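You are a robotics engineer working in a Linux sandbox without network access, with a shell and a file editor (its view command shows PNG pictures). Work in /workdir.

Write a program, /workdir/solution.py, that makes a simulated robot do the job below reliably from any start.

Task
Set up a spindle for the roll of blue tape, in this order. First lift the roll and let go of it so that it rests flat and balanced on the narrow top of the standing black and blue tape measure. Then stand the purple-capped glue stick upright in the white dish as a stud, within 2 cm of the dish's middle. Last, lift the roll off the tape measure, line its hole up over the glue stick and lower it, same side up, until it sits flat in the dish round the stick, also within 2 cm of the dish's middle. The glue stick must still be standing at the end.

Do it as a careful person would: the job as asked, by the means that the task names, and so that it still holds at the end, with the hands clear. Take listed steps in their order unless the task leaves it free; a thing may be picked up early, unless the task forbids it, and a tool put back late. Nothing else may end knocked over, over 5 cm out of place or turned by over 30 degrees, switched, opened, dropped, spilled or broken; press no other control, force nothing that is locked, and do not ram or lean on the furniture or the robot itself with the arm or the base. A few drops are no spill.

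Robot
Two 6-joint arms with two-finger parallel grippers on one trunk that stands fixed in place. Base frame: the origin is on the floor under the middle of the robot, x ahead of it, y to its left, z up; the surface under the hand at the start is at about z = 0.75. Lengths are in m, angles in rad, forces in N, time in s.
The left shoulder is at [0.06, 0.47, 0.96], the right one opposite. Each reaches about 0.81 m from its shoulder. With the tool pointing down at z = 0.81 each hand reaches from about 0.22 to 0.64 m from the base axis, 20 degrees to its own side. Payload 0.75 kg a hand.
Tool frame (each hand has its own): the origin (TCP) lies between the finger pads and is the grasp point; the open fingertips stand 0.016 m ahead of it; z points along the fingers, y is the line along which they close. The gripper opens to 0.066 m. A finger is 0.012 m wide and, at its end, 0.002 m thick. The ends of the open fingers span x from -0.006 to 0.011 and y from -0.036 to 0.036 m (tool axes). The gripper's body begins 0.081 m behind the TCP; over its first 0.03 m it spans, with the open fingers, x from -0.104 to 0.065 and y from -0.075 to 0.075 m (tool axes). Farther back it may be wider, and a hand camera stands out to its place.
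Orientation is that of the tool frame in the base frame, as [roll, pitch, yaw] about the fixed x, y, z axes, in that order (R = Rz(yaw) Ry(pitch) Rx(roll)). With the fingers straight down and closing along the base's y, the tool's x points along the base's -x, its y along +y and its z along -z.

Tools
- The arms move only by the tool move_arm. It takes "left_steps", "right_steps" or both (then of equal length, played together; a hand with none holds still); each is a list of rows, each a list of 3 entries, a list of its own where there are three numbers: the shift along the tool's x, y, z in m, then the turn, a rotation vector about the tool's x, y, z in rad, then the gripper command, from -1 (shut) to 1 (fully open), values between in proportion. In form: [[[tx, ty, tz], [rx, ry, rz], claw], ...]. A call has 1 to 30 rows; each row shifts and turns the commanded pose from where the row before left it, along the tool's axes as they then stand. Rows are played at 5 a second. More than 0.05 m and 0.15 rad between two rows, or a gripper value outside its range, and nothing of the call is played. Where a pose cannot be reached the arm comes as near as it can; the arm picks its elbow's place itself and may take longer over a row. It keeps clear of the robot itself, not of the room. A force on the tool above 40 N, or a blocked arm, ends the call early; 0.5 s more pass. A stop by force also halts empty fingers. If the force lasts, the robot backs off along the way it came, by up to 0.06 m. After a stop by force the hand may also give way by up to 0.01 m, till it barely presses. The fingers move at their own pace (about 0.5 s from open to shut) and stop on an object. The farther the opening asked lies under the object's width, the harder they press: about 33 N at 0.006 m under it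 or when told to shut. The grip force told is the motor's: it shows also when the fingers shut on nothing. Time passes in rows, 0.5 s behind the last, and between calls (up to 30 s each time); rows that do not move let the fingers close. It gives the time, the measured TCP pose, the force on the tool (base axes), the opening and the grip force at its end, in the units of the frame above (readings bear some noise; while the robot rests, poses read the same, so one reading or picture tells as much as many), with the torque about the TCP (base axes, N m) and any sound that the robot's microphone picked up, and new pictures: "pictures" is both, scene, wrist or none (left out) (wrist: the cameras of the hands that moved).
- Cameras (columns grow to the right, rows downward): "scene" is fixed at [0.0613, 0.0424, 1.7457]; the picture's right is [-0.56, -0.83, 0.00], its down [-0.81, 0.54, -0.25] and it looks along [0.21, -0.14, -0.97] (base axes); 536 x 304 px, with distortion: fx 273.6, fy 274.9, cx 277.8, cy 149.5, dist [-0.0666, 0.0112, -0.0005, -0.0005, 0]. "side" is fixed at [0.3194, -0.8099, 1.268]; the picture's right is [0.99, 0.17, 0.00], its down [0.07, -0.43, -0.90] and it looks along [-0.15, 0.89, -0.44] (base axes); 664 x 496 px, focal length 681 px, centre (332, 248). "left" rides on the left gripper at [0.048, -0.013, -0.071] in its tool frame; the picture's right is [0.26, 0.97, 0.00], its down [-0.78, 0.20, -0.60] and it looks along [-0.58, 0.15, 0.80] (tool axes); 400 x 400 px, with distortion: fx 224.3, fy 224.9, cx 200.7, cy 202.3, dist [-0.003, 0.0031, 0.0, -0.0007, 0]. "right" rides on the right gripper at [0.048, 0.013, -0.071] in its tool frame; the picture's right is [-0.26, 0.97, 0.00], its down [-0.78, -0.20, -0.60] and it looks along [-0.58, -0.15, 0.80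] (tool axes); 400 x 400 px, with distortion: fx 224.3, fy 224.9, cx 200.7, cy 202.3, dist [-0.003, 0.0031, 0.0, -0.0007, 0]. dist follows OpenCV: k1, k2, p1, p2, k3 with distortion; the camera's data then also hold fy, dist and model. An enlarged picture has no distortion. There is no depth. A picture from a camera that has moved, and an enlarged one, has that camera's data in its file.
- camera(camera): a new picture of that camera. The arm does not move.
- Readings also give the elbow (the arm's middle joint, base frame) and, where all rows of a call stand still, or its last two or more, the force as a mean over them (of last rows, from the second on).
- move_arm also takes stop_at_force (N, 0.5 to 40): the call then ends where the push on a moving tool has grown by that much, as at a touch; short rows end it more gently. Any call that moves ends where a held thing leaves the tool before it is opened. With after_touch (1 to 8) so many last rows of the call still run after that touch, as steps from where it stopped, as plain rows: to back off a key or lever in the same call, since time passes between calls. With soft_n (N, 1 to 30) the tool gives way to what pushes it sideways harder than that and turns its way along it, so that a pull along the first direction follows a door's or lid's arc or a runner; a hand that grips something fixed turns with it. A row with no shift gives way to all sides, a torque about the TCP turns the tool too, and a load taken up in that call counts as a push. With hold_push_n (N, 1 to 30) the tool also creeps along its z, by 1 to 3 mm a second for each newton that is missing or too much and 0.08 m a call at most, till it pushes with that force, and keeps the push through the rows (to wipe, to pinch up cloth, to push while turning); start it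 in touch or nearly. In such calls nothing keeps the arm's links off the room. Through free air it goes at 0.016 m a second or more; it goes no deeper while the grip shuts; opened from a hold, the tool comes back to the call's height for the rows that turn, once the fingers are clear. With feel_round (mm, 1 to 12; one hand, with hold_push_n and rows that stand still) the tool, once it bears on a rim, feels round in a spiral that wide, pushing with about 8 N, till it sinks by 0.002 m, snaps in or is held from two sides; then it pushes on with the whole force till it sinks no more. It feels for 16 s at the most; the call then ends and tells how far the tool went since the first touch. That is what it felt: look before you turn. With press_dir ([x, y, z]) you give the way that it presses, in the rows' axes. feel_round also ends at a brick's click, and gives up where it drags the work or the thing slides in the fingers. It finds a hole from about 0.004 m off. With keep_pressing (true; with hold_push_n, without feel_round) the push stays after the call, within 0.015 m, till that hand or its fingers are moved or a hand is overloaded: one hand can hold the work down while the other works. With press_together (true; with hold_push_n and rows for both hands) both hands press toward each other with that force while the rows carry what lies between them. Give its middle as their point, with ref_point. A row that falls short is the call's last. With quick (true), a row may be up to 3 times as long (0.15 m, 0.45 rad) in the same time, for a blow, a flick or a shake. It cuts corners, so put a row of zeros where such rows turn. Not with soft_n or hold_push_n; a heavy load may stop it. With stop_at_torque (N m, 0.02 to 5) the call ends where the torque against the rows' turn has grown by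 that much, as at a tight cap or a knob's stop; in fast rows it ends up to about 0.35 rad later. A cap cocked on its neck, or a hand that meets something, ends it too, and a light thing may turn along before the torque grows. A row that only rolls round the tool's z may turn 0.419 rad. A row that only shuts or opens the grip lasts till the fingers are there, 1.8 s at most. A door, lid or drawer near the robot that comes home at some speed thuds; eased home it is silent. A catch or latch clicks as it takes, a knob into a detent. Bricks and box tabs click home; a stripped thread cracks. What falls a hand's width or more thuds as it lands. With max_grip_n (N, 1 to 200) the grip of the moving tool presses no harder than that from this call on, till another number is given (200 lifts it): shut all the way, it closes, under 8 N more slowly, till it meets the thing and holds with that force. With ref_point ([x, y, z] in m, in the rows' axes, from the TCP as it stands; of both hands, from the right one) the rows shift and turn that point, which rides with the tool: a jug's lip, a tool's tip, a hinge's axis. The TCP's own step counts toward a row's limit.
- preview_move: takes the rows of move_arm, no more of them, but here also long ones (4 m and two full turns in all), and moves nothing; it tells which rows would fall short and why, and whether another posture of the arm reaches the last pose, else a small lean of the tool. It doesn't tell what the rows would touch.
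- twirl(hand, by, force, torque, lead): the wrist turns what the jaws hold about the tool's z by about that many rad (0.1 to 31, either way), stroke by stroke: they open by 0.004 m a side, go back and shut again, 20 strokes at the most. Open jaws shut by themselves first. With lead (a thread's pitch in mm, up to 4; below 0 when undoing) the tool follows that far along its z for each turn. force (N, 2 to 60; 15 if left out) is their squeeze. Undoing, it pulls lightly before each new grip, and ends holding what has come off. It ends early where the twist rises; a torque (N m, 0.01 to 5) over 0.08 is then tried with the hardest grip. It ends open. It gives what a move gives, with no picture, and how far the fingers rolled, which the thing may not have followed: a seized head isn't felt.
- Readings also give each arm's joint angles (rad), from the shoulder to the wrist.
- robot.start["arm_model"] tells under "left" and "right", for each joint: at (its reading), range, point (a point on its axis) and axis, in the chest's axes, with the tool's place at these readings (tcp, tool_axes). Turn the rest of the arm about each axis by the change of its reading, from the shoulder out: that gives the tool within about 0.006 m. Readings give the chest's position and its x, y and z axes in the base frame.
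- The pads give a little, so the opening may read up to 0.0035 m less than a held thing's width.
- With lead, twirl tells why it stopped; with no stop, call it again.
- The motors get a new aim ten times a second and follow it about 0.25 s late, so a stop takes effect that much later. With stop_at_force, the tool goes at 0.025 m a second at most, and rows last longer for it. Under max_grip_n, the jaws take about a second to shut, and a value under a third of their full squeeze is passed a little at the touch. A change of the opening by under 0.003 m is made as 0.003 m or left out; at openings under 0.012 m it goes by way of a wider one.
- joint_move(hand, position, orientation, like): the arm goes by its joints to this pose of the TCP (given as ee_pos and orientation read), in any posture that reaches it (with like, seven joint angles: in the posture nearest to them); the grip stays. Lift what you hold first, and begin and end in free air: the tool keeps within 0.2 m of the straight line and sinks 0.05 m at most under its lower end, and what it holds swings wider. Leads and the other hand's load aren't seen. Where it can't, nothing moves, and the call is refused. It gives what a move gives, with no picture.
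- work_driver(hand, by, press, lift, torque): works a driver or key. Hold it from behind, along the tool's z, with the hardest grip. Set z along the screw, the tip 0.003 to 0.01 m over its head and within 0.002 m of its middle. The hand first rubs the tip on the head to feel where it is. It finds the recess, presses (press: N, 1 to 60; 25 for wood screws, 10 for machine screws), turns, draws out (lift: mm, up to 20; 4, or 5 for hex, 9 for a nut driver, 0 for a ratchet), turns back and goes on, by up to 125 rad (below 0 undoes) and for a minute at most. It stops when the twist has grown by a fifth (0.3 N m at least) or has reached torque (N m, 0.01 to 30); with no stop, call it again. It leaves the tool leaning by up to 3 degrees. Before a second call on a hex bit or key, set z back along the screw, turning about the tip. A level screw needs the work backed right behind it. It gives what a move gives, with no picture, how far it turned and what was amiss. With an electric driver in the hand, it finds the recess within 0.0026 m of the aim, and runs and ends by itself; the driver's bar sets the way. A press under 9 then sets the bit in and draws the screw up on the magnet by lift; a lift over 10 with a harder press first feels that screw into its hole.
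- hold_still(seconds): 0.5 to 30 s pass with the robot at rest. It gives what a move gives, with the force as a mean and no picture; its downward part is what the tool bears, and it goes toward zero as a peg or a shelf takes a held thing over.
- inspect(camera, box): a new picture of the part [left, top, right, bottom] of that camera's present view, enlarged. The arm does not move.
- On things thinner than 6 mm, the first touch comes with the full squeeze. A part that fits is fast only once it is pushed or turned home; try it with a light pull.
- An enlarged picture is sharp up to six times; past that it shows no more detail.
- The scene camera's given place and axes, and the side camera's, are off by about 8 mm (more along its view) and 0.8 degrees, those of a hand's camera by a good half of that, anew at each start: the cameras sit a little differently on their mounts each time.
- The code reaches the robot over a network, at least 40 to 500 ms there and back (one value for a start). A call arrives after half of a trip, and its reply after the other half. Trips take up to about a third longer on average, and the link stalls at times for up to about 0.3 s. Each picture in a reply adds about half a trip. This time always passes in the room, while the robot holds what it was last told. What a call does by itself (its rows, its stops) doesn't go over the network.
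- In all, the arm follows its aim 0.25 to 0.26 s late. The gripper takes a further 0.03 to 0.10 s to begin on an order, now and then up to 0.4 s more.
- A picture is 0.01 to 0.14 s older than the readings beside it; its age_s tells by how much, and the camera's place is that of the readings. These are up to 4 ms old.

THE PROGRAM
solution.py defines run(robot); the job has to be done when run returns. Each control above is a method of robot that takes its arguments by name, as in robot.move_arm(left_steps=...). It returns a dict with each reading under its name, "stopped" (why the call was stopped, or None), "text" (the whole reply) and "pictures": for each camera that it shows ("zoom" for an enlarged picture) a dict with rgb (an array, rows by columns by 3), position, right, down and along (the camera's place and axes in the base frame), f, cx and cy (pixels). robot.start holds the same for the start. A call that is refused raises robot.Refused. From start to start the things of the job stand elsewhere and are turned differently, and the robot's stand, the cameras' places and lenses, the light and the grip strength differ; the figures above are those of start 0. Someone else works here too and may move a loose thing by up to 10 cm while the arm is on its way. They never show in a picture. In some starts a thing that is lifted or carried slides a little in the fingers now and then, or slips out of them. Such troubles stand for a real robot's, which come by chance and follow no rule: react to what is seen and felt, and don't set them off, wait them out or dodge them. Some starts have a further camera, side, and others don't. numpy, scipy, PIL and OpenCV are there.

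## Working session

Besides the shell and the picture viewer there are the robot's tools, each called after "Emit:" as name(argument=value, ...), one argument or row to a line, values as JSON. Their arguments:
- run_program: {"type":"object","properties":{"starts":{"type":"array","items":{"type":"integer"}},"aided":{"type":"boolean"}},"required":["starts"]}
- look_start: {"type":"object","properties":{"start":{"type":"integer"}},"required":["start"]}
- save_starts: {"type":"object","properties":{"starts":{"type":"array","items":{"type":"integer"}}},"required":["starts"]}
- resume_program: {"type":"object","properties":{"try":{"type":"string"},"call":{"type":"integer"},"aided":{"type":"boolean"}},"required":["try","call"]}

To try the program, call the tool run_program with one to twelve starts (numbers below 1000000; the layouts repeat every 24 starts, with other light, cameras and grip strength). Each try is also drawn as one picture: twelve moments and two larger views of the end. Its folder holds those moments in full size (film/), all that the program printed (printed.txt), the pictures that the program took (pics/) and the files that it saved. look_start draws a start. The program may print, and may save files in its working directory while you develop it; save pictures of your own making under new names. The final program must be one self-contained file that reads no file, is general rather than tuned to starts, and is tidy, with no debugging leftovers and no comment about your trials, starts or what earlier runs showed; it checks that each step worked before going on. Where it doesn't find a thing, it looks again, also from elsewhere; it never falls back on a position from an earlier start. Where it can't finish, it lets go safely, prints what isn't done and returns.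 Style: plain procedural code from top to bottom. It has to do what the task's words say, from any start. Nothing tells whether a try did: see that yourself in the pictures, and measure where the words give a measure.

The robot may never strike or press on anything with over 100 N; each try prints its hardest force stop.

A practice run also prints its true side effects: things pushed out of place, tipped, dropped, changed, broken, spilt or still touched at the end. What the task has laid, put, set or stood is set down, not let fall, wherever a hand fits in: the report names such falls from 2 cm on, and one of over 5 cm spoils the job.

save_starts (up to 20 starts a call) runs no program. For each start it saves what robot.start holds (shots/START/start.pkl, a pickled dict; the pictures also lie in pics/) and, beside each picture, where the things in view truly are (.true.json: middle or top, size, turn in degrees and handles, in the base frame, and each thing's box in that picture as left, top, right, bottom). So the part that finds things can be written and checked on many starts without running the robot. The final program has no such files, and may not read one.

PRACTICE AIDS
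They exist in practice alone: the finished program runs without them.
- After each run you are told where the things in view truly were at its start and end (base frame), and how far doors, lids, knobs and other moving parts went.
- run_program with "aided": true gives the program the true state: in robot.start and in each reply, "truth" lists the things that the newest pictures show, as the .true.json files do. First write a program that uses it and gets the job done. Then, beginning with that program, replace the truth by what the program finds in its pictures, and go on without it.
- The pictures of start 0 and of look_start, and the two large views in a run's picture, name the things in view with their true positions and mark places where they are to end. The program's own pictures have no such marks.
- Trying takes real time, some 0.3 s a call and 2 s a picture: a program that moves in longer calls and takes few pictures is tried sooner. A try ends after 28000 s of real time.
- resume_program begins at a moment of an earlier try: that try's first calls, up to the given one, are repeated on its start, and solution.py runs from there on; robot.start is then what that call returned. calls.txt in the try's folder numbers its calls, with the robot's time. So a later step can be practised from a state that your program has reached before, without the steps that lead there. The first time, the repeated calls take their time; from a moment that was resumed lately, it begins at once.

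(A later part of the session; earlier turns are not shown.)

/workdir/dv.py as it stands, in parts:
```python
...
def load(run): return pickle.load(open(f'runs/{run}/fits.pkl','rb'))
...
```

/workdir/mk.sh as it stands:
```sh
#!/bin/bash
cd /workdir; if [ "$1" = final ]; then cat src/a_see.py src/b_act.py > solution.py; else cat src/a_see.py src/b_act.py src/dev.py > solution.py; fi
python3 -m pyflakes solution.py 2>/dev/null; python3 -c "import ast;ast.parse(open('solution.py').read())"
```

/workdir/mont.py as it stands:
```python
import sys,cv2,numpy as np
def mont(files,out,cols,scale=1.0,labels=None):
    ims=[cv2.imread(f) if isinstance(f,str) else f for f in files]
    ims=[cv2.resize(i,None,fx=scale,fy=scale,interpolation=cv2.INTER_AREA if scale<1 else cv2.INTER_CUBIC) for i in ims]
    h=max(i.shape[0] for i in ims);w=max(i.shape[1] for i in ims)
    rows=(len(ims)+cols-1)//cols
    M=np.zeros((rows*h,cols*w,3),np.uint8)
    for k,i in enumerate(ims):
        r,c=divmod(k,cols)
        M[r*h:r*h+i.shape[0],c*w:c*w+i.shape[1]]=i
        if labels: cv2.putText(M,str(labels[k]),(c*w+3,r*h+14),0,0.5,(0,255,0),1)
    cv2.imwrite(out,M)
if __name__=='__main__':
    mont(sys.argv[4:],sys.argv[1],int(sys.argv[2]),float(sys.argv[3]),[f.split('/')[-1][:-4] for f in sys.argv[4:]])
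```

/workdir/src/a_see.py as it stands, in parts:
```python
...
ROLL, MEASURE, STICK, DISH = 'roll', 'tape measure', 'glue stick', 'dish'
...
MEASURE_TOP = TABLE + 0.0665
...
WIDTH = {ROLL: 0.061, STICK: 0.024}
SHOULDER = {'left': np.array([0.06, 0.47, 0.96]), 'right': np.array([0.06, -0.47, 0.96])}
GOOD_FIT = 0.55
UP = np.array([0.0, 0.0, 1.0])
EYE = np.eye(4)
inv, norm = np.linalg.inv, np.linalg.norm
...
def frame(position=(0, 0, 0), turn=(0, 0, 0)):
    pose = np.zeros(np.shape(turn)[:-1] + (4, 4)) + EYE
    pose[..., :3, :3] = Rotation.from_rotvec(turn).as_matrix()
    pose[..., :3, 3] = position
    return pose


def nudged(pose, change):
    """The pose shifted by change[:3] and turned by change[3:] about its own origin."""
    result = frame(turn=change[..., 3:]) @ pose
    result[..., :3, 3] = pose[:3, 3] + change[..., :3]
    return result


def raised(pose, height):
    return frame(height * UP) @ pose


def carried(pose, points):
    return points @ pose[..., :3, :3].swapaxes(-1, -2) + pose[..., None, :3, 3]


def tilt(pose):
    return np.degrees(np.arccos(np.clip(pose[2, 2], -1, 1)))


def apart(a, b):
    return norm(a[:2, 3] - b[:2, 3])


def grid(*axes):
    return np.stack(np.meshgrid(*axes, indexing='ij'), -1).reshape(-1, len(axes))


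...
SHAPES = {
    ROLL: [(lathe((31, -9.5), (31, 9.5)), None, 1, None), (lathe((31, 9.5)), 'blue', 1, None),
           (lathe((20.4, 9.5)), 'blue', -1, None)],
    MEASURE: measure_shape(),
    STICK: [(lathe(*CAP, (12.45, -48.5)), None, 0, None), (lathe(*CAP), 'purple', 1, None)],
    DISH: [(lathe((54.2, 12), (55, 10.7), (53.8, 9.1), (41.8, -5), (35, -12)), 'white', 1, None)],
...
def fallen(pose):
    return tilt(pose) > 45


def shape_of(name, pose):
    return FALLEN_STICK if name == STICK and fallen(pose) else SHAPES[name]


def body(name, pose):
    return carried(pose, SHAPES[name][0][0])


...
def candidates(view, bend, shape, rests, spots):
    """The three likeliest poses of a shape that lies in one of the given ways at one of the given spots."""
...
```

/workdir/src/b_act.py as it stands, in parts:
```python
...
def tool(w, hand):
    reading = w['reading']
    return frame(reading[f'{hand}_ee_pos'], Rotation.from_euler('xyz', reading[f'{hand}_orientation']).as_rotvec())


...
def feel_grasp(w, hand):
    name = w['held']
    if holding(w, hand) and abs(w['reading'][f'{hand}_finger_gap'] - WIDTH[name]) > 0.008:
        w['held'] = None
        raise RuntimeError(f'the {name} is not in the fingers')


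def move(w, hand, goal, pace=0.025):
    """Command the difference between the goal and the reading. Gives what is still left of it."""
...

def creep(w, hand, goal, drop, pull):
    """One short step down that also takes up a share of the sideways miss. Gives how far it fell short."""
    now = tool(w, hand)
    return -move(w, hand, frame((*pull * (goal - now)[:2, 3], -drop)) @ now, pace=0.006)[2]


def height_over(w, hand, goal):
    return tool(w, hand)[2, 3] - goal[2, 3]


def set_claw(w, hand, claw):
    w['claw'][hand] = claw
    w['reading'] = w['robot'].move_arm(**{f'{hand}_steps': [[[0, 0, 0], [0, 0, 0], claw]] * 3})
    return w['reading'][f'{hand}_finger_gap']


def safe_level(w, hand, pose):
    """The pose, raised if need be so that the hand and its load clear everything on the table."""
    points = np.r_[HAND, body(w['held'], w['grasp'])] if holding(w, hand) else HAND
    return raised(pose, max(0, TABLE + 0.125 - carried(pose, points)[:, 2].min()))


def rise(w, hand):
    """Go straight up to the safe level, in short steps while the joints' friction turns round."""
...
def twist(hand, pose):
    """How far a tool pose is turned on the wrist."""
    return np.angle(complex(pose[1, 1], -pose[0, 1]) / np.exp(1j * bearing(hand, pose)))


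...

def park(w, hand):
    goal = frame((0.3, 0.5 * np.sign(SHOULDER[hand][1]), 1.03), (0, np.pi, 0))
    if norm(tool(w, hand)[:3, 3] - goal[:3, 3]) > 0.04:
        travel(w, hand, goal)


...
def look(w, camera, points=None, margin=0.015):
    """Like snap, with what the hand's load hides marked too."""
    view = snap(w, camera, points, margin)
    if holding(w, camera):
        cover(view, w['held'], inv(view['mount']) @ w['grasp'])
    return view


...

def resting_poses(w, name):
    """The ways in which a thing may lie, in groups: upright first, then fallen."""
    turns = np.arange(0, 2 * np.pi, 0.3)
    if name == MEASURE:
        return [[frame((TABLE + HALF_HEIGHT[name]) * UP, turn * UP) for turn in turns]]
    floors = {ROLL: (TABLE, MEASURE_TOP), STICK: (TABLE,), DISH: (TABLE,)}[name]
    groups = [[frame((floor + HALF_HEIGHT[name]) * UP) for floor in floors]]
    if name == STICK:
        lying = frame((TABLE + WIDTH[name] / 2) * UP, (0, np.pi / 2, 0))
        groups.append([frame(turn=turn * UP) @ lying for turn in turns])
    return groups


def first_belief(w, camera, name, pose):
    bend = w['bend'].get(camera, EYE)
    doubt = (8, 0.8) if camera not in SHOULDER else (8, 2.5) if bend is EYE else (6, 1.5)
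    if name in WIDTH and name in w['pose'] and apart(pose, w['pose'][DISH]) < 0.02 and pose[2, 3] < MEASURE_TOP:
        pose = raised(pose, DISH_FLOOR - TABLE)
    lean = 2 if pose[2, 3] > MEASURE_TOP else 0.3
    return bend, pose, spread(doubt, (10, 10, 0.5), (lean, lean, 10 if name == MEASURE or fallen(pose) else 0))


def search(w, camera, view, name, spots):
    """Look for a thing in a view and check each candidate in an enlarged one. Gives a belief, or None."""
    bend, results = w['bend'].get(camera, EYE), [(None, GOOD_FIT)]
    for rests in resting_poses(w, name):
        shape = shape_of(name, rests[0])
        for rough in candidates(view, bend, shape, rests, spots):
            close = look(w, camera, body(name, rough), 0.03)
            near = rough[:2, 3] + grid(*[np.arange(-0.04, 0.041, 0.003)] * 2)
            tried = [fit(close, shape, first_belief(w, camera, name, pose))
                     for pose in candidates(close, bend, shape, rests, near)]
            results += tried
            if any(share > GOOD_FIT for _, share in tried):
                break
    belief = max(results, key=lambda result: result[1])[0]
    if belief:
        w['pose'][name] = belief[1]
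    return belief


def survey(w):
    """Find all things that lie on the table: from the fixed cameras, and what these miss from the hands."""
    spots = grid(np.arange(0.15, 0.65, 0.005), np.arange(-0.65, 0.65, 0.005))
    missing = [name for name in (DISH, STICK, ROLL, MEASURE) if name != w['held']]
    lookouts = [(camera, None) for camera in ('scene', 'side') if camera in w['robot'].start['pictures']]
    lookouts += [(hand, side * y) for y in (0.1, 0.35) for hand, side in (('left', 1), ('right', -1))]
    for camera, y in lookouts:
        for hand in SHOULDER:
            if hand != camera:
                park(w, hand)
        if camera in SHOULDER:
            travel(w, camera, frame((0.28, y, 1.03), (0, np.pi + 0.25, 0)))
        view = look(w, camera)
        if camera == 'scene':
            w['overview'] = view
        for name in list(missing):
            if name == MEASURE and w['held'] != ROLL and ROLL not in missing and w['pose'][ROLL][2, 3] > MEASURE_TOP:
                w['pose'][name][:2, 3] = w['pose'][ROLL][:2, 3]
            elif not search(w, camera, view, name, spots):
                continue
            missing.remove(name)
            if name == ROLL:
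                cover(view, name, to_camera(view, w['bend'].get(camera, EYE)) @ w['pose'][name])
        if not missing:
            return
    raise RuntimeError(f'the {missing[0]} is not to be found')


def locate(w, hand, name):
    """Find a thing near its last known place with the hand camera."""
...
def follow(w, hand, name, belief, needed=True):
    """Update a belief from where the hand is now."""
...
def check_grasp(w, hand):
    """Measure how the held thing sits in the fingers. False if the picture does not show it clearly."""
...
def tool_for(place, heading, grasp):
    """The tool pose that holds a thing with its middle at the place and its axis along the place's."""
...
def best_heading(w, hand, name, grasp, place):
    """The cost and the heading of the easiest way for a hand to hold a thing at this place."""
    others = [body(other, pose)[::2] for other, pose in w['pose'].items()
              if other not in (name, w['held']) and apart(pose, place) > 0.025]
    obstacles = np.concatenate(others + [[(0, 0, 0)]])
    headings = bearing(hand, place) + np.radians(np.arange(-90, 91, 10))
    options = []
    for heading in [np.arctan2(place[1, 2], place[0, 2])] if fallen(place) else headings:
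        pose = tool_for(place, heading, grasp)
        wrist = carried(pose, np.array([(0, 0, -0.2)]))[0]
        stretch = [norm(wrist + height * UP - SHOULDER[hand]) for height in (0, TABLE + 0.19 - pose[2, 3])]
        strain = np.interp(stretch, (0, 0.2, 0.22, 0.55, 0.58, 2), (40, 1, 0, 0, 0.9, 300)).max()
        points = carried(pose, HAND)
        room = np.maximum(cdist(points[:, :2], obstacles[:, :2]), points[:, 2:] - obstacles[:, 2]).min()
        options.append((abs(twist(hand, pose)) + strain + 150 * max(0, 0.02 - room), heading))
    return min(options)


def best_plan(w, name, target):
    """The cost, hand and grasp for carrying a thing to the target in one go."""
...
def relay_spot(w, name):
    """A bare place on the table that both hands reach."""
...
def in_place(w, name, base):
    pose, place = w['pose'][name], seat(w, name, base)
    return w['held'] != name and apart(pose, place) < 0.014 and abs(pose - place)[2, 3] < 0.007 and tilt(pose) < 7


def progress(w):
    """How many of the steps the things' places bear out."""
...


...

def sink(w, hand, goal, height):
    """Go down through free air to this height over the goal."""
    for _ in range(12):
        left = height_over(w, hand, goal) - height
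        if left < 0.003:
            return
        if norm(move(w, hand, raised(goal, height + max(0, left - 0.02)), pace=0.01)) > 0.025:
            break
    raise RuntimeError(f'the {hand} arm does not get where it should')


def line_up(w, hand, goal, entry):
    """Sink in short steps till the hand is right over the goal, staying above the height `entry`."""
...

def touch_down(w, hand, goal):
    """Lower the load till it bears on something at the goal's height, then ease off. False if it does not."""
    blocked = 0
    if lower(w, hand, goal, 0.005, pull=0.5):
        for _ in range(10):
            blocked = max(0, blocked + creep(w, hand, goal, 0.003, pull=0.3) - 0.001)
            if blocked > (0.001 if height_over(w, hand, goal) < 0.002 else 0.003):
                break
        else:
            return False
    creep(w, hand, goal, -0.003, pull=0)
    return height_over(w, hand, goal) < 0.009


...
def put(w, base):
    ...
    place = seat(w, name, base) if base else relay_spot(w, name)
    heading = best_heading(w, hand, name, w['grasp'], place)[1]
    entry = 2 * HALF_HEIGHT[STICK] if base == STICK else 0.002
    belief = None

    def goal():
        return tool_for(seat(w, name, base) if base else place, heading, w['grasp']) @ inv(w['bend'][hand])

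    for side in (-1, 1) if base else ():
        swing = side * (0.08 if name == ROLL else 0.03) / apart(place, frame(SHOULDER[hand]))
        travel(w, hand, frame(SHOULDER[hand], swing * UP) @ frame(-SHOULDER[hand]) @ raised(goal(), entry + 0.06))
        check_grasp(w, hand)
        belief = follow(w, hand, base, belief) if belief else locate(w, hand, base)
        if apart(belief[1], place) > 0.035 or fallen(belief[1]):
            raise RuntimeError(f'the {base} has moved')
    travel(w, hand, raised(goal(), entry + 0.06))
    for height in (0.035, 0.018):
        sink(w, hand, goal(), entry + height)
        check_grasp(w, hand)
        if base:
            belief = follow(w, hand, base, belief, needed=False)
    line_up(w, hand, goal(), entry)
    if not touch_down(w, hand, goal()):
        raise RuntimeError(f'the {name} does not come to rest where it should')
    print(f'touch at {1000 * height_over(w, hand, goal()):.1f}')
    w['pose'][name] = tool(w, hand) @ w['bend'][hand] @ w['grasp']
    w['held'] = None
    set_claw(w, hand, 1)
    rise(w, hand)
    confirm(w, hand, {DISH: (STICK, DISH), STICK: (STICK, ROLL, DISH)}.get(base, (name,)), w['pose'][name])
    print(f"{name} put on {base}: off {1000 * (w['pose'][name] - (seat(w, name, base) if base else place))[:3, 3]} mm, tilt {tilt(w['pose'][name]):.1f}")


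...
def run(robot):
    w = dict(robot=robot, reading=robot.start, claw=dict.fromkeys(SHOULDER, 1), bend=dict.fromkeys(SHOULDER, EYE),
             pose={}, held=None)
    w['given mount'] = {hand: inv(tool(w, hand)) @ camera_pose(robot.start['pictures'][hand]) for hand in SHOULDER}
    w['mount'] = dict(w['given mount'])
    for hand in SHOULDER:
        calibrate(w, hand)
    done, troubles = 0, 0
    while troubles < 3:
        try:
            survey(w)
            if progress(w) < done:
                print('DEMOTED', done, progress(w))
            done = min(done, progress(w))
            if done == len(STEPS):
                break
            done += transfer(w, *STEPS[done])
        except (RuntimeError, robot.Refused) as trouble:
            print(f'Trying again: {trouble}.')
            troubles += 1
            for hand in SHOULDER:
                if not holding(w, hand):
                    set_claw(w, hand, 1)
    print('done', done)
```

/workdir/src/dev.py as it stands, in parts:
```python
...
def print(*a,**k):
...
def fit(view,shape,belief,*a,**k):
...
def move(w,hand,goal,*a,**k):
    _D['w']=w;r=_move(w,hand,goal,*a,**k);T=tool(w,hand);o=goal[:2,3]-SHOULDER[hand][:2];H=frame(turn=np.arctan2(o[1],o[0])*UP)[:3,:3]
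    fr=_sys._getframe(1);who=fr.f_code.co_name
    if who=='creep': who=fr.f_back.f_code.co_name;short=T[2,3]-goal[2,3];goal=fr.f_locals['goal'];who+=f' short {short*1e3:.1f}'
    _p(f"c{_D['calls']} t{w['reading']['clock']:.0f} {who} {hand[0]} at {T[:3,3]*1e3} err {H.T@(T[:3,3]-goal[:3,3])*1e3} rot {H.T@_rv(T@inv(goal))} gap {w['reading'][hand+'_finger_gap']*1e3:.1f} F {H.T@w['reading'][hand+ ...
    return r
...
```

```bash
cd /workdir && cat > lg.sh <<'EOF'
#!/bin/bash
# lg.sh run pattern before after [nth]
n=$(grep -n -- "$2" runs/$1/dev.txt | sed -n "${5:-1}p" | cut -d: -f1)
a=$((n-$3)); [ $a -lt 1 ] && a=1
sed -n "${a},$((n+$4))p" runs/$1/dev.txt | sed -e 's/ bend \[[^]]*\] \[[^]]*\]//' -e 's/ rel \[[^]]*\]//' -e 's/  */ /g' -e 's/\[ /[/g' | cut -c1-190
EOF
chmod +x lg.sh; ./lg.sh 010_start5 "do not pass" 14 0; echo; ./lg.sh 010_start4 "not where it was" 16 40
```

```text
 fit99 c175 search glue stick q=0.30 pose [250.4 -9.9 762. ] tilt 90.0 d [4.9 -0.5 -0.7] T[175] [256. -20. 798.] tilt 0 yaw -44.0
 fit100 c176 search glue stick q=0.25 pose [241.3 -48.7 762. ] tilt 90.0 d [0.8 -1.2 0.3] T[176] [256. -20. 798.] tilt 0 yaw -44.0
 fit101 c176 search glue stick q=0.19 pose [240.8 -30.7 762. ] tilt 90.0 d [0.6 -1.5 -1.4] T[176] [256. -20. 798.] tilt 0 yaw -44.0
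 fit102 c176 search glue stick q=0.29 pose [249.9 -9.8 762. ] tilt 90.0 d [4.6 0.3 -1.6] T[176] [256. -20. 798.] tilt 0 yaw -44.0
 fit103 c177 search glue stick q=0.22 pose [241.5 -50.4 762. ] tilt 90.0 d [-0.1 -0.6 2.7] T[177] [256. -20. 798.] tilt 0 yaw -44.0
 fit104 c177 search glue stick q=0.16 pose [241.2 -29.4 762. ] tilt 90.0 d [-0.5 -1.3 -0.1] T[177] [256. -20. 798.] tilt 0 yaw -44.0
 fit105 c177 search glue stick q=0.23 pose [257.3 -11.9 762. ] tilt 90.0 d [-1.9 -0.1 -0.4] T[177] [256. -20. 798.] tilt 0 yaw -44.0
c178 t200 sink l at [257. -22.2 899.4] err [4.4 -1. -8.5] rot [0.3 0.9 -0.2] gap 66.0 F [18.8 0.5 2.6]
 fit106 c179 follow glue stick q=0.86 pose [255.4 -11.1 798.5] tilt 0.0 d [-0.2 0.3 0.1] T[179] [256. -20. 798.] tilt 0 yaw -44.0
c180 t202 sink l at [254.1 -18.2 882.4] err [-0.8 -2.5 -3.4] rot [-0.5 0.5 -0.2] gap 66.0 F [21.2 -1.5 -0.7]
 fit107 c181 follow glue stick q=0.94 pose [255.4 -11.3 798.5] tilt 0.0 d [-0.3 -0. 0.4] T[181] [256. -20. 798.] tilt 0 yaw -44.0
c182 t203 line_up short 1.3 l at [255.6 -17.2 882.2] err [-1.6 -0.7 69.7] rot [-0.5 0.4 -0. ] gap 66.0 F [13.7 -0.1 -0.1]
c183 t204 line_up short 1.4 l at [256.3 -17.1 882.1] err [-1.5 -0. 69.6] rot [-0.5 0.3 0. ] gap 66.0 F [2.4 -1.4 -1.1]
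c184 t206 lower short 12.2 l at [259.3 -21.3 882.3] err [3.6 1.2 69.8] rot [-0.4 -1.2 -0. ] gap 66.0 F [6.9 -1.2 4.7]
>> Trying again: the fingers do not pass the glue stick.

 fit106 c219 check_grasp roll q=0.88 pose [1.5 -0.2 12. ] tilt 155.8 d [0.3 -0. 0.1] T[219] [318. -467. 924.] tilt 5 yaw -173.0
 fit107 c221 search glue stick q=0.76 pose [297.9 -398.9 806. ] tilt 0.0 d [4.2 -3.2 -2.3] T[221] [305. -402. 806.] tilt 0 yaw 140.0
 fit108 c221 search glue stick q=0.71 pose [295.8 -407.9 798.5] tilt 0.0 d [-22.7 5.6 2.9] T[221] [305. -402. 806.] tilt 0 yaw 140.0
 fit109 c221 search glue stick q=0.62 pose [300.1 -385. 798.5] tilt 0.0 d [22.9 -9.6 -8.5] T[221] [305. -402. 806.] tilt 0 yaw 140.0
 fit110 c222 search glue stick q=0.22 pose [320. -370. 769.5] tilt 90.0 d [-16. -0. 1.4] T[222] [305. -402. 806.] tilt 0 yaw 140.0
 fit111 c222 search glue stick q=0.20 pose [306.1 -349.2 762. ] tilt 90.0 d [5.2 2.8 -2.5] T[222] [305. -402. 806.] tilt 0 yaw 140.0
 fit112 c222 search glue stick q=0.14 pose [294. -361.3 762. ] tilt 90.0 d [-0.7 0.9 0.1] T[222] [305. -402. 806.] tilt 0 yaw 140.0
 fit113 c223 search glue stick q=0.14 pose [318.9 -376. 762. ] tilt 90.0 d [-0.1 1.2 1.2] T[223] [305. -402. 806.] tilt 0 yaw 140.0
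 fit114 c223 search glue stick q=0.16 pose [307.4 -347.7 762. ] tilt 90.0 d [4.7 3.1 -0.1] T[223] [305. -402. 806.] tilt 0 yaw 140.0
 fit115 c223 search glue stick q=0.34 pose [343.9 -330.9 762. ] tilt 90.0 d [-2.4 0.2 0.2] T[223] [305. -402. 806.] tilt 0 yaw 140.0
 fit116 c224 search glue stick q=0.25 pose [330.1 -346.3 762. ] tilt 90.0 d [0.9 -2. -0.5] T[224] [305. -402. 806.] tilt 0 yaw 140.0
 fit117 c224 search glue stick q=0.20 pose [307.8 -349.2 762. ] tilt 90.0 d [2.8 -0.5 -0.3] T[224] [305. -402. 806.] tilt 0 yaw 140.0
 fit118 c224 search glue stick q=0.18 pose [322. -365.7 762. ] tilt 90.0 d [-0.9 -2.4 1.6] T[224] [305. -402. 806.] tilt 0 yaw 140.0
c225 t253 <genexpr> r at [266.6 -342.3 932.1] err [-3.8 -5.1 -1.8] rot [0.3 0.4 -0.3] gap 60.1 F [-7.8 2.5 -4.9]
 fit119 c226 check_grasp roll q=0.83 pose [1.5 -0.2 12. ] tilt 155.7 d [0. 0. 0.] T[226] [268. -339. 923.] tilt 1 yaw -137.0
 fit120 c227 follow glue stick q=0.00 pose [297.9 -398.9 806. ] tilt 0.0 d [0. 0. 0.] T[227] [305. -402. 806.] tilt 0 yaw 140.0
>> Trying again: the glue stick is not where it was.
c229 t260 <genexpr> r at [300.8 -496.5 1028.5] err [0.4 3.6 -1.5] rot [0.5 -0.5 0.6] gap 60.1 F [-10.5 1.4 -9.5]
 fit121 c231 search dish q=0.81 pose [303.2 -407.8 762. ] tilt 0.0 d [-1.5 1.2 11.8] T[231] [304. -401. 762.] tilt 0 yaw -80.0
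 fit122 c231 search dish q=0.84 pose [281.6 -397.2 762. ] tilt 0.0 d [-30.9 17. 7.3] T[231] [304. -401. 762.] tilt 0 yaw -80.0
 fit123 c231 search dish q=0.82 pose [308.8 -395.1 761.9] tilt 0.1 d [-13.9 -17.8 16.9] T[231] [304. -401. 762.] tilt 0 yaw -80.0
 fit124 c232 search glue stick q=0.94 pose [304.5 -405.7 798.5] tilt 0.0 d [-0.5 0.6 -0.9] T[232] [305. -402. 806.] tilt 0 yaw 140.0
 fit125 c232 search glue stick q=0.96 pose [309. -394.7 798.5] tilt 0.0 d [-8.6 -12.4 -2.2] T[232] [305. -402. 806.] tilt 0 yaw 140.0
 fit126 c232 search glue stick q=0.91 pose [300.1 -416.8 798.5] tilt 0.0 d [7.7 13.7 0.4] T[232] [305. -402. 806.] tilt 0 yaw 140.0
 fit127 c233 search glue stick q=0.13 pose [312.7 -413.4 762. ] tilt 90.0 d [0.9 1.3 -3.6] T[233] [305. -402. 806.] tilt 0 yaw 140.0
 fit128 c233 search glue stick q=0.31 pose [304.1 -401.3 762. ] tilt 90.0 d [-0.9 1.7 -3.7] T[233] [305. -402. 806.] tilt 0 yaw 140.0
 fit129 c233 search glue stick q=0.13 pose [291.6 -410.3 769.5] tilt 90.0 d [2.8 3.3 -2. ] T[233] [305. -402. 806.] tilt 0 yaw 140.0
 fit130 c234 search glue stick q=0.19 pose [301.9 -409.9 762. ] tilt 90.0 d [0.6 3.7 -1.4] T[234] [305. -402. 806.] tilt 0 yaw 140.0
 fit131 c234 search glue stick q=0.12 pose [313.1 -419.7 762. ] tilt 90.0 d [0.3 -0.3 -0.9] T[234] [305. -402. 806.] tilt 0 yaw 140.0
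 fit132 c234 search glue stick q=0.31 pose [288.8 -447.5 762. ] tilt 90.0 d [-1.6 -2.6 -1.2] T[234] [305. -402. 806.] tilt 0 yaw 140.0
 fit133 c235 search glue stick q=0.29 pose [304.8 -401.4 762. ] tilt 90.0 d [-0.2 0.8 -3.5] T[235] [305. -402. 806.] tilt 0 yaw 140.0
 fit134 c235 search glue stick q=0.09 pose [312.6 -414.6 762. ] tilt 90.0 d [1.6 -0.3 0. ] T[235] [305. -402. 806.] tilt 0 yaw 140.0
 fit135 c235 search glue stick q=0.11 pose [292.3 -410.3 769.5] tilt 90.0 d [3.4 2.6 -1.8] T[235] [305. -402. 806.] tilt 0 yaw 140.0
 fit136 c236 search tape measure q=0.70 pose [286.1 103.2 783. ] tilt 0.0 d [-2. -1.5 -2.2] T[236] [284. 106. 783.] tilt 0 yaw 169.0
 fit137 c236 search tape measure q=0.26 pose [271.4 127.1 783. ] tilt 0.0 d [1.1 -0.5 1.4] T[236] [284. 106. 783.] tilt 0 yaw 169.0
 fit138 c236 search tape measure q=0.21 pose [250.6 125.2 783. ] tilt 0.0 d [0.6 -0. 0. ] T[236] [284. 106. 783.] tilt 0 yaw 169.0
>> DEMOTED 2 0
c237 t271 <genexpr> r at [362. 56.5 890.7] err [-3.1 -11. -7.2] rot [-0.3 1.3 -0.9] gap 59.3 F [-24.5 -0.2 -2.1]
 fit139 c238 check_grasp roll q=0.92 pose [1. -0.2 12.4] tilt 155.5 d [-0.5 0. 0.3] T[238] [364. 56. 880.] tilt 2 yaw -168.0
 fit140 c240 search tape measure q=0.28 pose [304. 68. 783.] tilt 0.0 d [-2.3 1.2 0.1] T[240] [284. 106. 783.] tilt 0 yaw 169.0
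 fit141 c240 search tape measure q=0.17 pose [290.6 101.4 783. ] tilt 0.0 d [0.7 1.8 -2.6] T[240] [284. 106. 783.] tilt 0 yaw 169.0
 fit142 c240 search tape measure q=0.34 pose [286.2 67.9 783. ] tilt 0.0 d [7. 0.5 -2.7] T[240] [284. 106. 783.] tilt 0 yaw 169.0
 fit143 c241 search tape measure q=0.19 pose [291.3 102.2 783. ] tilt 0.0 d [2. -1.9 -3.3] T[241] [284. 106. 783.] tilt 0 yaw 169.0
 fit144 c241 search tape measure q=0.34 pose [286.2 65.7 783. ] tilt 0.0 d [1.6 1.9 -1.1] T[241] [284. 106. 783.] tilt 0 yaw 169.0
 fit145 c241 search tape measure q=0.22 pose [303.2 66.3 783. ] tilt 0.0 d [-0.1 -0.1 0.2] T[241] [284. 106. 783.] tilt 0 yaw 169.0
 fit146 c242 search tape measure q=0.27 pose [287.5 106.6 783. ] tilt 0.0 d [3.4 0.2 -4.1] T[242] [284. 106. 783.] tilt 0 yaw 169.0
 fit147 c242 search tape measure q=0.54 pose [284.2 66.8 783. ] tilt 0.0 d [1.3 1.9 -1.2] T[242] [284. 106. 783.] tilt 0 yaw 169.0
 fit148 c242 search tape measure q=0.21 pose [304.2 112.7 783. ] tilt 0.0 d [-0.3 0.3 0.4] T[242] [284. 106. 783.] tilt 0 yaw 169.0
>> Trying again: the tape measure is not where it was.
c244 t281 <genexpr> r at [297.3 -496.9 1018. ] err [-3.1 2.7 -12. ] rot [1.3 1.1 0.1] gap 58.9 F [-0.5 0.7 -10.2]
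 fit149 c246 search dish q=0.82 pose [303.2 -407.7 762. ] tilt 0.0 d [-1.5 1.2 11.7] T[246] [304. -401. 762.] tilt 0 yaw -80.0
 fit150 c246 search dish q=0.84 pose [281.6 -397.1 762. ] tilt 0.0 d [-30.9 17. 7.2] T[246] [304. -401. 762.] tilt 0 yaw -80.0
 fit151 c246 search dish q=0.83 pose [308.7 -395.1 761.9] tilt 0.1 d [-13.8 -17.8 16.7] T[246] [304. -401. 762.] tilt 0 yaw -80.0
 fit152 c247 search glue stick q=0.94 pose [304.5 -405.7 798.5] tilt 0.0 d [-0.5 0.6 -0.9] T[247] [305. -402. 806.] tilt 0 yaw 140.0
 fit153 c247 search glue stick q=0.94 pose [309. -394.7 798.5] tilt 0.0 d [-8.6 -12.4 -2.2] T[247] [305. -402. 806.] tilt 0 yaw 140.0
 fit154 c247 search glue stick q=0.94 pose [300.1 -416.8 798.5] tilt 0.0 d [7.7 13.7 0.4] T[247] [305. -402. 806.] tilt 0 yaw 140.0
 fit155 c248 search glue stick q=0.13 pose [312.7 -413.3 762. ] tilt 90.0 d [1.1 1.4 -3.8] T[248] [305. -402. 806.] tilt 0 yaw 140.0
```

```bash
cd /workdir && python3 mont.py v/a.png 3 .8 runs/010_start4/d107.jpg runs/010_start4/d120.jpg runs/010_start4/d147.jpg runs/009_start0/d066.jpg runs/009_start0/d070.jpg runs/009_start0/d072.jpg; ./lg.sh 010_start4 "do not pass" 9 0; python3 - <<'EOF'
import re,glob,numpy as np
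for f in sorted(glob.glob('runs/0[01][09]_start*/dev.txt')):
    for h in 'lr':
        a=[]
        for l in open(f):
            m=re.match(r'c\d+ t\d+ (sink|lower)(?: short (\S+))? '+h+r' .* F \[(.*)\]',l)
            if m: a.append((m[1]=='sink',*map(float,m[3].split())))
        a=np.array(a)
        if len(a): print(f[5:16],h,'sink',np.percentile(a[a[:,0]==1,3],[0,25,50,75,100]).round(1),'lower',np.percentile(a[a[:,0]==0,3],[0,25,50,75,100]).round(1))
EOF
```

```text
c612 t676 sink r at [276.9 106.6 892.2] err [0.1 3.8 0.9] rot [0.3 -0.3 0.2] gap 65.9 F [7. -1. 5.4]
 fit386 c613 follow roll q=0.90 pose [282.6 107.1 826. ] tilt 1.3 d [0.1 1.2 0.3] T[613] [281. 105. 826.] tilt 2 yaw -157.0
c614 t678 sink r at [278.4 105.6 871.7] err [-0.1 0.3 -0.5] rot [0.3 0.2 0.1] gap 65.9 F [6.5 -0.2 5.7]
c615 t679 sink r at [279.8 104.7 867.4] err [-0.5 -1.3 -0.8] rot [-0.2 -0.1 0.2] gap 65.9 F [6.7 -0. 5.6]
 fit387 c616 follow roll q=0.93 pose [282.5 107.4 826. ] tilt 1.3 d [-0.3 0.4 0.1] T[616] [281. 105. 826.] tilt 2 yaw -157.0
c617 t680 line_up short -0.5 r at [279.5 104. 865.4] err [-1.6 -1.8 28.2] rot [-0.2 0.2 0.1] gap 65.9 F [1.4 -0.4 5.5]
c618 t681 line_up short -3.3 r at [277.6 104.1 860.6] err [-2.2 -0. 23.4] rot [-0.1 0.6 0. ] gap 65.9 F [-15.7 -0.2 2.2]
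c619 t682 line_up short -1.6 r at [278. 105.9 857.5] err [-0.3 0.3 20.3] rot [-0.1 0.6 0. ] gap 65.9 F [-27.2 -1.4 -1.2]
c620 t684 lower short 6.1 r at [278.9 108.6 851.6] err [2.5 0.4 14.4] rot [-0.2 0. 0.1] gap 65.9 F [1. -1.3 5.6]
>> Trying again: the fingers do not pass the roll.
009_start0/ l sink [-0.6  4.6  5.3  5.7  6.8] lower [4.4 4.9 5.5 6.2 6.6]
009_start0/ r sink [0.7 5.4 5.9 6.3 7.2] lower [4.4 5.6 6.  6.4 7.4]
009_start4/ l sink [1.4 5.4 5.8 6.1 6.8] lower [4.9 5.  5.5 6.2 6.8]
009_start4/ r sink [2.9 5.3 6.3 6.6 9. ] lower [3.9 5.1 5.6 6.5 6.9]
009_start5/ l sink [1.2 5.5 6.4 6.6 7.1] lower [4.7 5.2 6.1 6.3 6.9]
009_start5/ r sink [0.1 4.6 5.2 5.4 5.6] lower [4.6 5.1 5.6 6.1 6.6]
009_start7/ l sink [-2.3  4.1  5.2  5.9  6.5] lower [1.  4.6 5.6 5.8 5.9]
009_start7/ r sink [-0.8  5.5  6.2  6.4  7.7] lower [4.4 5.3 6.  7.3 8.3]
010_start4/ l sink [1.8 4.5 5.6 5.8 6.2] lower [4.2 4.7 5.2 5.6 6.2]
010_start4/ r sink [-1.9  5.7  6.7  7.2  8.1] lower [3.3 6.2 6.7 7.2 8.2]
010_start5/ l sink [-2.   1.   3.6  6.5  7.1] lower [2.4 5.2 5.6 5.9 7.5]
010_start5/ r sink [0.3 4.4 4.6 5.2 6.3] lower [4.6 5.2 6.  6.3 6.5]
```

View /workdir/v/a.png

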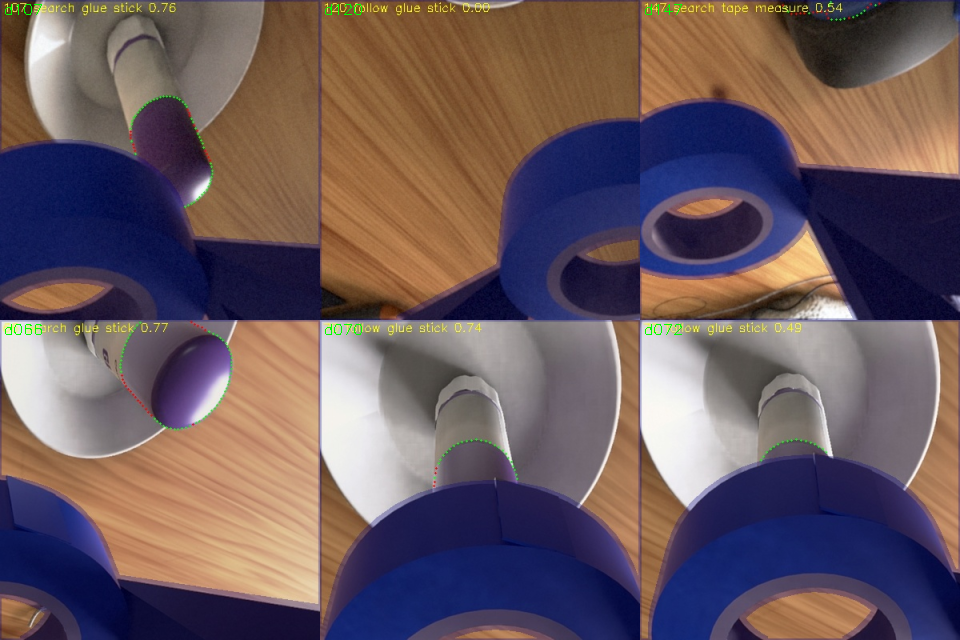

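```bash
cd /workdir && cat > ed.py <<'EOF'
import re
def rd(f): return open('src/'+f).read()
def wr(f,s): open('src/'+f,'w').write(s)
def setfn(s,name,new):
    """replace top-level function"""
    m=re.search(r'^def '+name+r'\(.*?(?=^\S|\Z)',s,flags=re.S|re.M)
    i=s.index('def '+name+'(');
    m=re.compile(r'\n\n\n(?=\S)|\n\Z').search(s,i)
    return s[:i]+new.strip('\n')+s[m.start():] if new else s[:i]+s[m.end():]
def rep(s,a,b):
    assert s.count(a)==1,(s.count(a),a)
    return s.replace(a,b)
EOF
python3 - <<'EOF'
exec(open('ed.py').read())
s=rd('b_act.py')
s=setfn(s,'creep','''
def creep(w, hand, goal, drop, pull):
    """One step down that also takes up a share of the sideways miss. False if it meets more than the joints'
    friction, which is learnt from the steps that go freely."""
    now = tool(w, hand)
    short = -move(w, hand, frame((*pull * (goal - now)[:2, 3], -drop)) @ now, pace=0.006)[2]
    push = w['reading'][f'{hand}_wrist_force'][2]
    if 0.003 < drop and short < 0.25 * drop:
        w['friction'].append(push)
    return push < max(np.percentile(w['friction'], 75), w['friction'][-1]) + 3.5
''')
s=setfn(s,'travel','''
def wrist(pose):
    return pose[:3, 3] - 0.2 * pose[:3, 2]


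def within_reach(hand, pose):
    """The pose, drawn toward the shoulder if need be."""
    arm = wrist(pose) - SHOULDER[hand]
    beyond = max(0, 1 - np.sqrt(0.6 ** 2 - arm[2] ** 2) / norm(arm[:2]))
    return frame(-beyond * arm * (1, 1, 0)) @ pose


def travel(w, hand, goal):
    """Go to a pose at or above the safe level; a long turn goes by way of the straight wrist."""
    rise(w, hand)
    now, way = tool(w, hand), [goal]
    if abs(twist(hand, goal) - twist(hand, now)) > 1.8:
        way = [nudged(pose, np.r_[0, 0, 0, -twist(hand, pose) * UP]) for pose in (now, goal)] + way
    for pose in way:
        pose = within_reach(hand, safe_level(w, hand, pose))
        for _ in range(4):
            if norm(move(w, hand, pose)) < 0.02:
                break
        else:
            raise RuntimeError(f'the {hand} arm does not get where it should')
''')
s=rep(s,"""        wrist = carried(pose, np.array([(0, 0, -0.2)]))[0]
        stretch = [norm(wrist + height * UP - SHOULDER[hand])""","""        stretch = [norm(wrist(pose) + height * UP - SHOULDER[hand])""")
s=rep(s,"if name in WIDTH and name in w['pose'] and apart(pose, w['pose'][DISH]) < 0.02 and pose[2, 3] < MEASURE_TOP:","if name in WIDTH and DISH in w['pose'] and apart(pose, w['pose'][DISH]) < 0.03 and pose[2, 3] < MEASURE_TOP:")
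s=setfn(s,'search','''
def search(w, camera, view, name, spots):
    """Look for a thing in a view and check the candidates in enlarged ones. Gives a belief, or None."""
    bend, best, best_share = w['bend'].get(camera, EYE), None, GOOD_FIT - 0.04
    for rests in resting_poses(name):
        shape = shape_of(name, rests[0])
        for rough in candidates(view, bend, shape, rests, spots) if best_share < 0.85 else ():
            close = look(w, camera, body(name, rough), 0.03)
            near = rough[:2, 3] + grid(*[np.arange(-0.04, 0.041, 0.003)] * 2)
            for pose in candidates(close, bend, shape, rests, near):
                belief, share = fit(close, shape, first_belief(w, camera, name, pose))
                if share > best_share + 0.04:
                    best, best_share = belief, share
            if best:
                w['pose'][name] = best[1]
                break
    return best
''')
s=rep(s,"def resting_poses(w, name):","def resting_poses(name):")
s=rep(s,"""            if name == MEASURE and w['held'] != ROLL and ROLL not in missing and w['pose'][ROLL][2, 3] > MEASURE_TOP:
""","""            roll_on_top = ROLL not in missing + [w['held']] and w['pose'][ROLL][2, 3] > MEASURE_TOP
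            if name == MEASURE and name in w['pose'] and roll_on_top:
""")
s=rep(s,"abs(pose - place)[2, 3] < 0.007","abs(pose - place)[2, 3] < 0.011")
s=setfn(s,'sink','''
def sink(w, hand, goal, height):
    """Go down through free air to this height over the goal."""
    for _ in range(12):
        left = height_over(w, hand, goal) - height
        if left < 0.003:
            return
        if norm(move(w, hand, raised(goal, height + max(0, left - 0.02)), pace=0.01)) > 0.03:
            break
    raise RuntimeError(f'the {hand} arm does not get where it should')
''')
s=setfn(s,'lower','''
def lower(w, hand, goal, pull, beyond=0.0):
    """Creep down to the goal, or that far beyond it. False if the hand meets something before."""
    for _ in range(50):
        height = height_over(w, hand, goal)
        if height + beyond < 0.001:
            return True
        if not creep(w, hand, goal, min(height + beyond, 0.012 if height > 0.018 else 0.0035), pull):
            break
    return False
''')
s=setfn(s,'touch_down','')
s=setfn(s,'pick','''
def approach(w, name, target):
    """Bring the best hand for the carry over a thing, wherever it now lies. Gives hand, grasp and belief."""
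    for _ in range(3):
        expected = w['pose'][name]
        cost, hand, grasp = best_plan(w, name, target)
        if cost > 3:
            cost, hand, grasp = best_plan(w, name, relay_spot(w, name))
        print(f'{name} by {hand} cost {cost:.2f} lean {180 - tilt(grasp):.0f}')
        park_others(w, hand)
        heading = best_heading(w, hand, name, grasp, expected)[1]
        travel(w, hand, raised(tool_for(expected, heading, grasp), 0.125))
        belief = locate(w, hand, name)
        if apart(belief[1], expected) < 0.035 and belief[1][:3, 2] @ expected[:3, 2] > 0.8:
            return hand, grasp, belief
    raise RuntimeError(f'the {name} does not stay in one place')


def pick(w, name, target):
    hand, grasp, belief = approach(w, name, target)
    heading = best_heading(w, hand, name, grasp, belief[1])[1]
    entry = 0.055 if name == STICK and not fallen(belief[1]) else 0.016

    def goal():
        return tool_for(w['pose'][name], heading, grasp) @ inv(w['bend'][hand])

    for height in (0.04, 0.018):
        sink(w, hand, goal(), entry + height)
        belief = follow(w, hand, name, belief)
    line_up(w, hand, goal(), entry)
    if not lower(w, hand, goal(), pull=0.3):
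        raise RuntimeError(f'the fingers do not pass the {name}')
    set_claw(w, hand, -1)
    w['held'], w['hand'], w['grasp'] = name, hand, inv(tool(w, hand) @ belief[0]) @ belief[1]
    feel_grasp(w, hand)
    check_grasp(w, hand)
    rise(w, hand)
    check_grasp(w, hand)


def viewpoint(w, hand, pose, point, side):
    """The tool pose, shifted so that its camera sees the point to one side of the load."""
    camera = pose @ w['bend'][hand] @ w['mount'][hand]
    ray = camera[:3, :3] @ (side, -0.45, 1)
    return frame(point - camera[:3, 3] - ray * (point[2] - camera[2, 3]) / ray[2]) @ pose
''')
s=rep(s,"""def park(w, hand):
    goal = frame((0.3, 0.5 * np.sign(SHOULDER[hand][1]), 1.03), (0, np.pi, 0))
    if norm(tool(w, hand)[:3, 3] - goal[:3, 3]) > 0.04:
        travel(w, hand, goal)""","""def park_others(w, busy=None):
    for hand, shoulder in SHOULDER.items():
        goal = frame((0.3, 0.5 * np.sign(shoulder[1]), 1.03), (0, np.pi, 0))
        if hand != busy and norm(tool(w, hand)[:3, 3] - goal[:3, 3]) > 0.04:
            travel(w, hand, goal)""")
s=rep(s,"""        for hand in SHOULDER:
            if hand != camera:
                park(w, hand)
""","""        park_others(w, camera)
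""")
s=rep(s,"""    for side in (-1, 1) if base else ():
        swing = side * (0.08 if name == ROLL else 0.03) / apart(place, frame(SHOULDER[hand]))
        travel(w, hand, frame(SHOULDER[hand], swing * UP) @ frame(-SHOULDER[hand]) @ raised(goal(), entry + 0.06))
""","""    for side in (-0.55, 0.55) if base else ():
        sight = carried(w['pose'][base], SHAPES[base][1 if base == STICK else 0][0]).mean(0)
        travel(w, hand, viewpoint(w, hand, safe_level(w, hand, raised(goal(), entry + 0.06)), sight, side))
""")
s=rep(s,"""    if not touch_down(w, hand, goal()):
        raise RuntimeError(f'the {name} does not come to rest where it should')
""","""    if lower(w, hand, goal(), pull=0.4, beyond=0.012) or height_over(w, hand, goal()) > 0.009:
        raise RuntimeError(f'the {name} does not come to rest where it should')
    creep(w, hand, goal(), -0.004, pull=0)
""")
s=rep(s,"pose={}, held=None)","pose={}, held=None, friction=[6.0])")
s=rep(s,"""            troubles += 1
""","""            troubles += 1
            done = min(done, progress(w)) if done else 0
""")
wr('b_act.py',s)
s=rd('dev.py')
s=rep(s,"short=T[2,3]-goal[2,3];","short=T[2,3]-goal[2,3];")
wr('dev.py',s)
EOF
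./mk.sh
```

```text
(no output)
```

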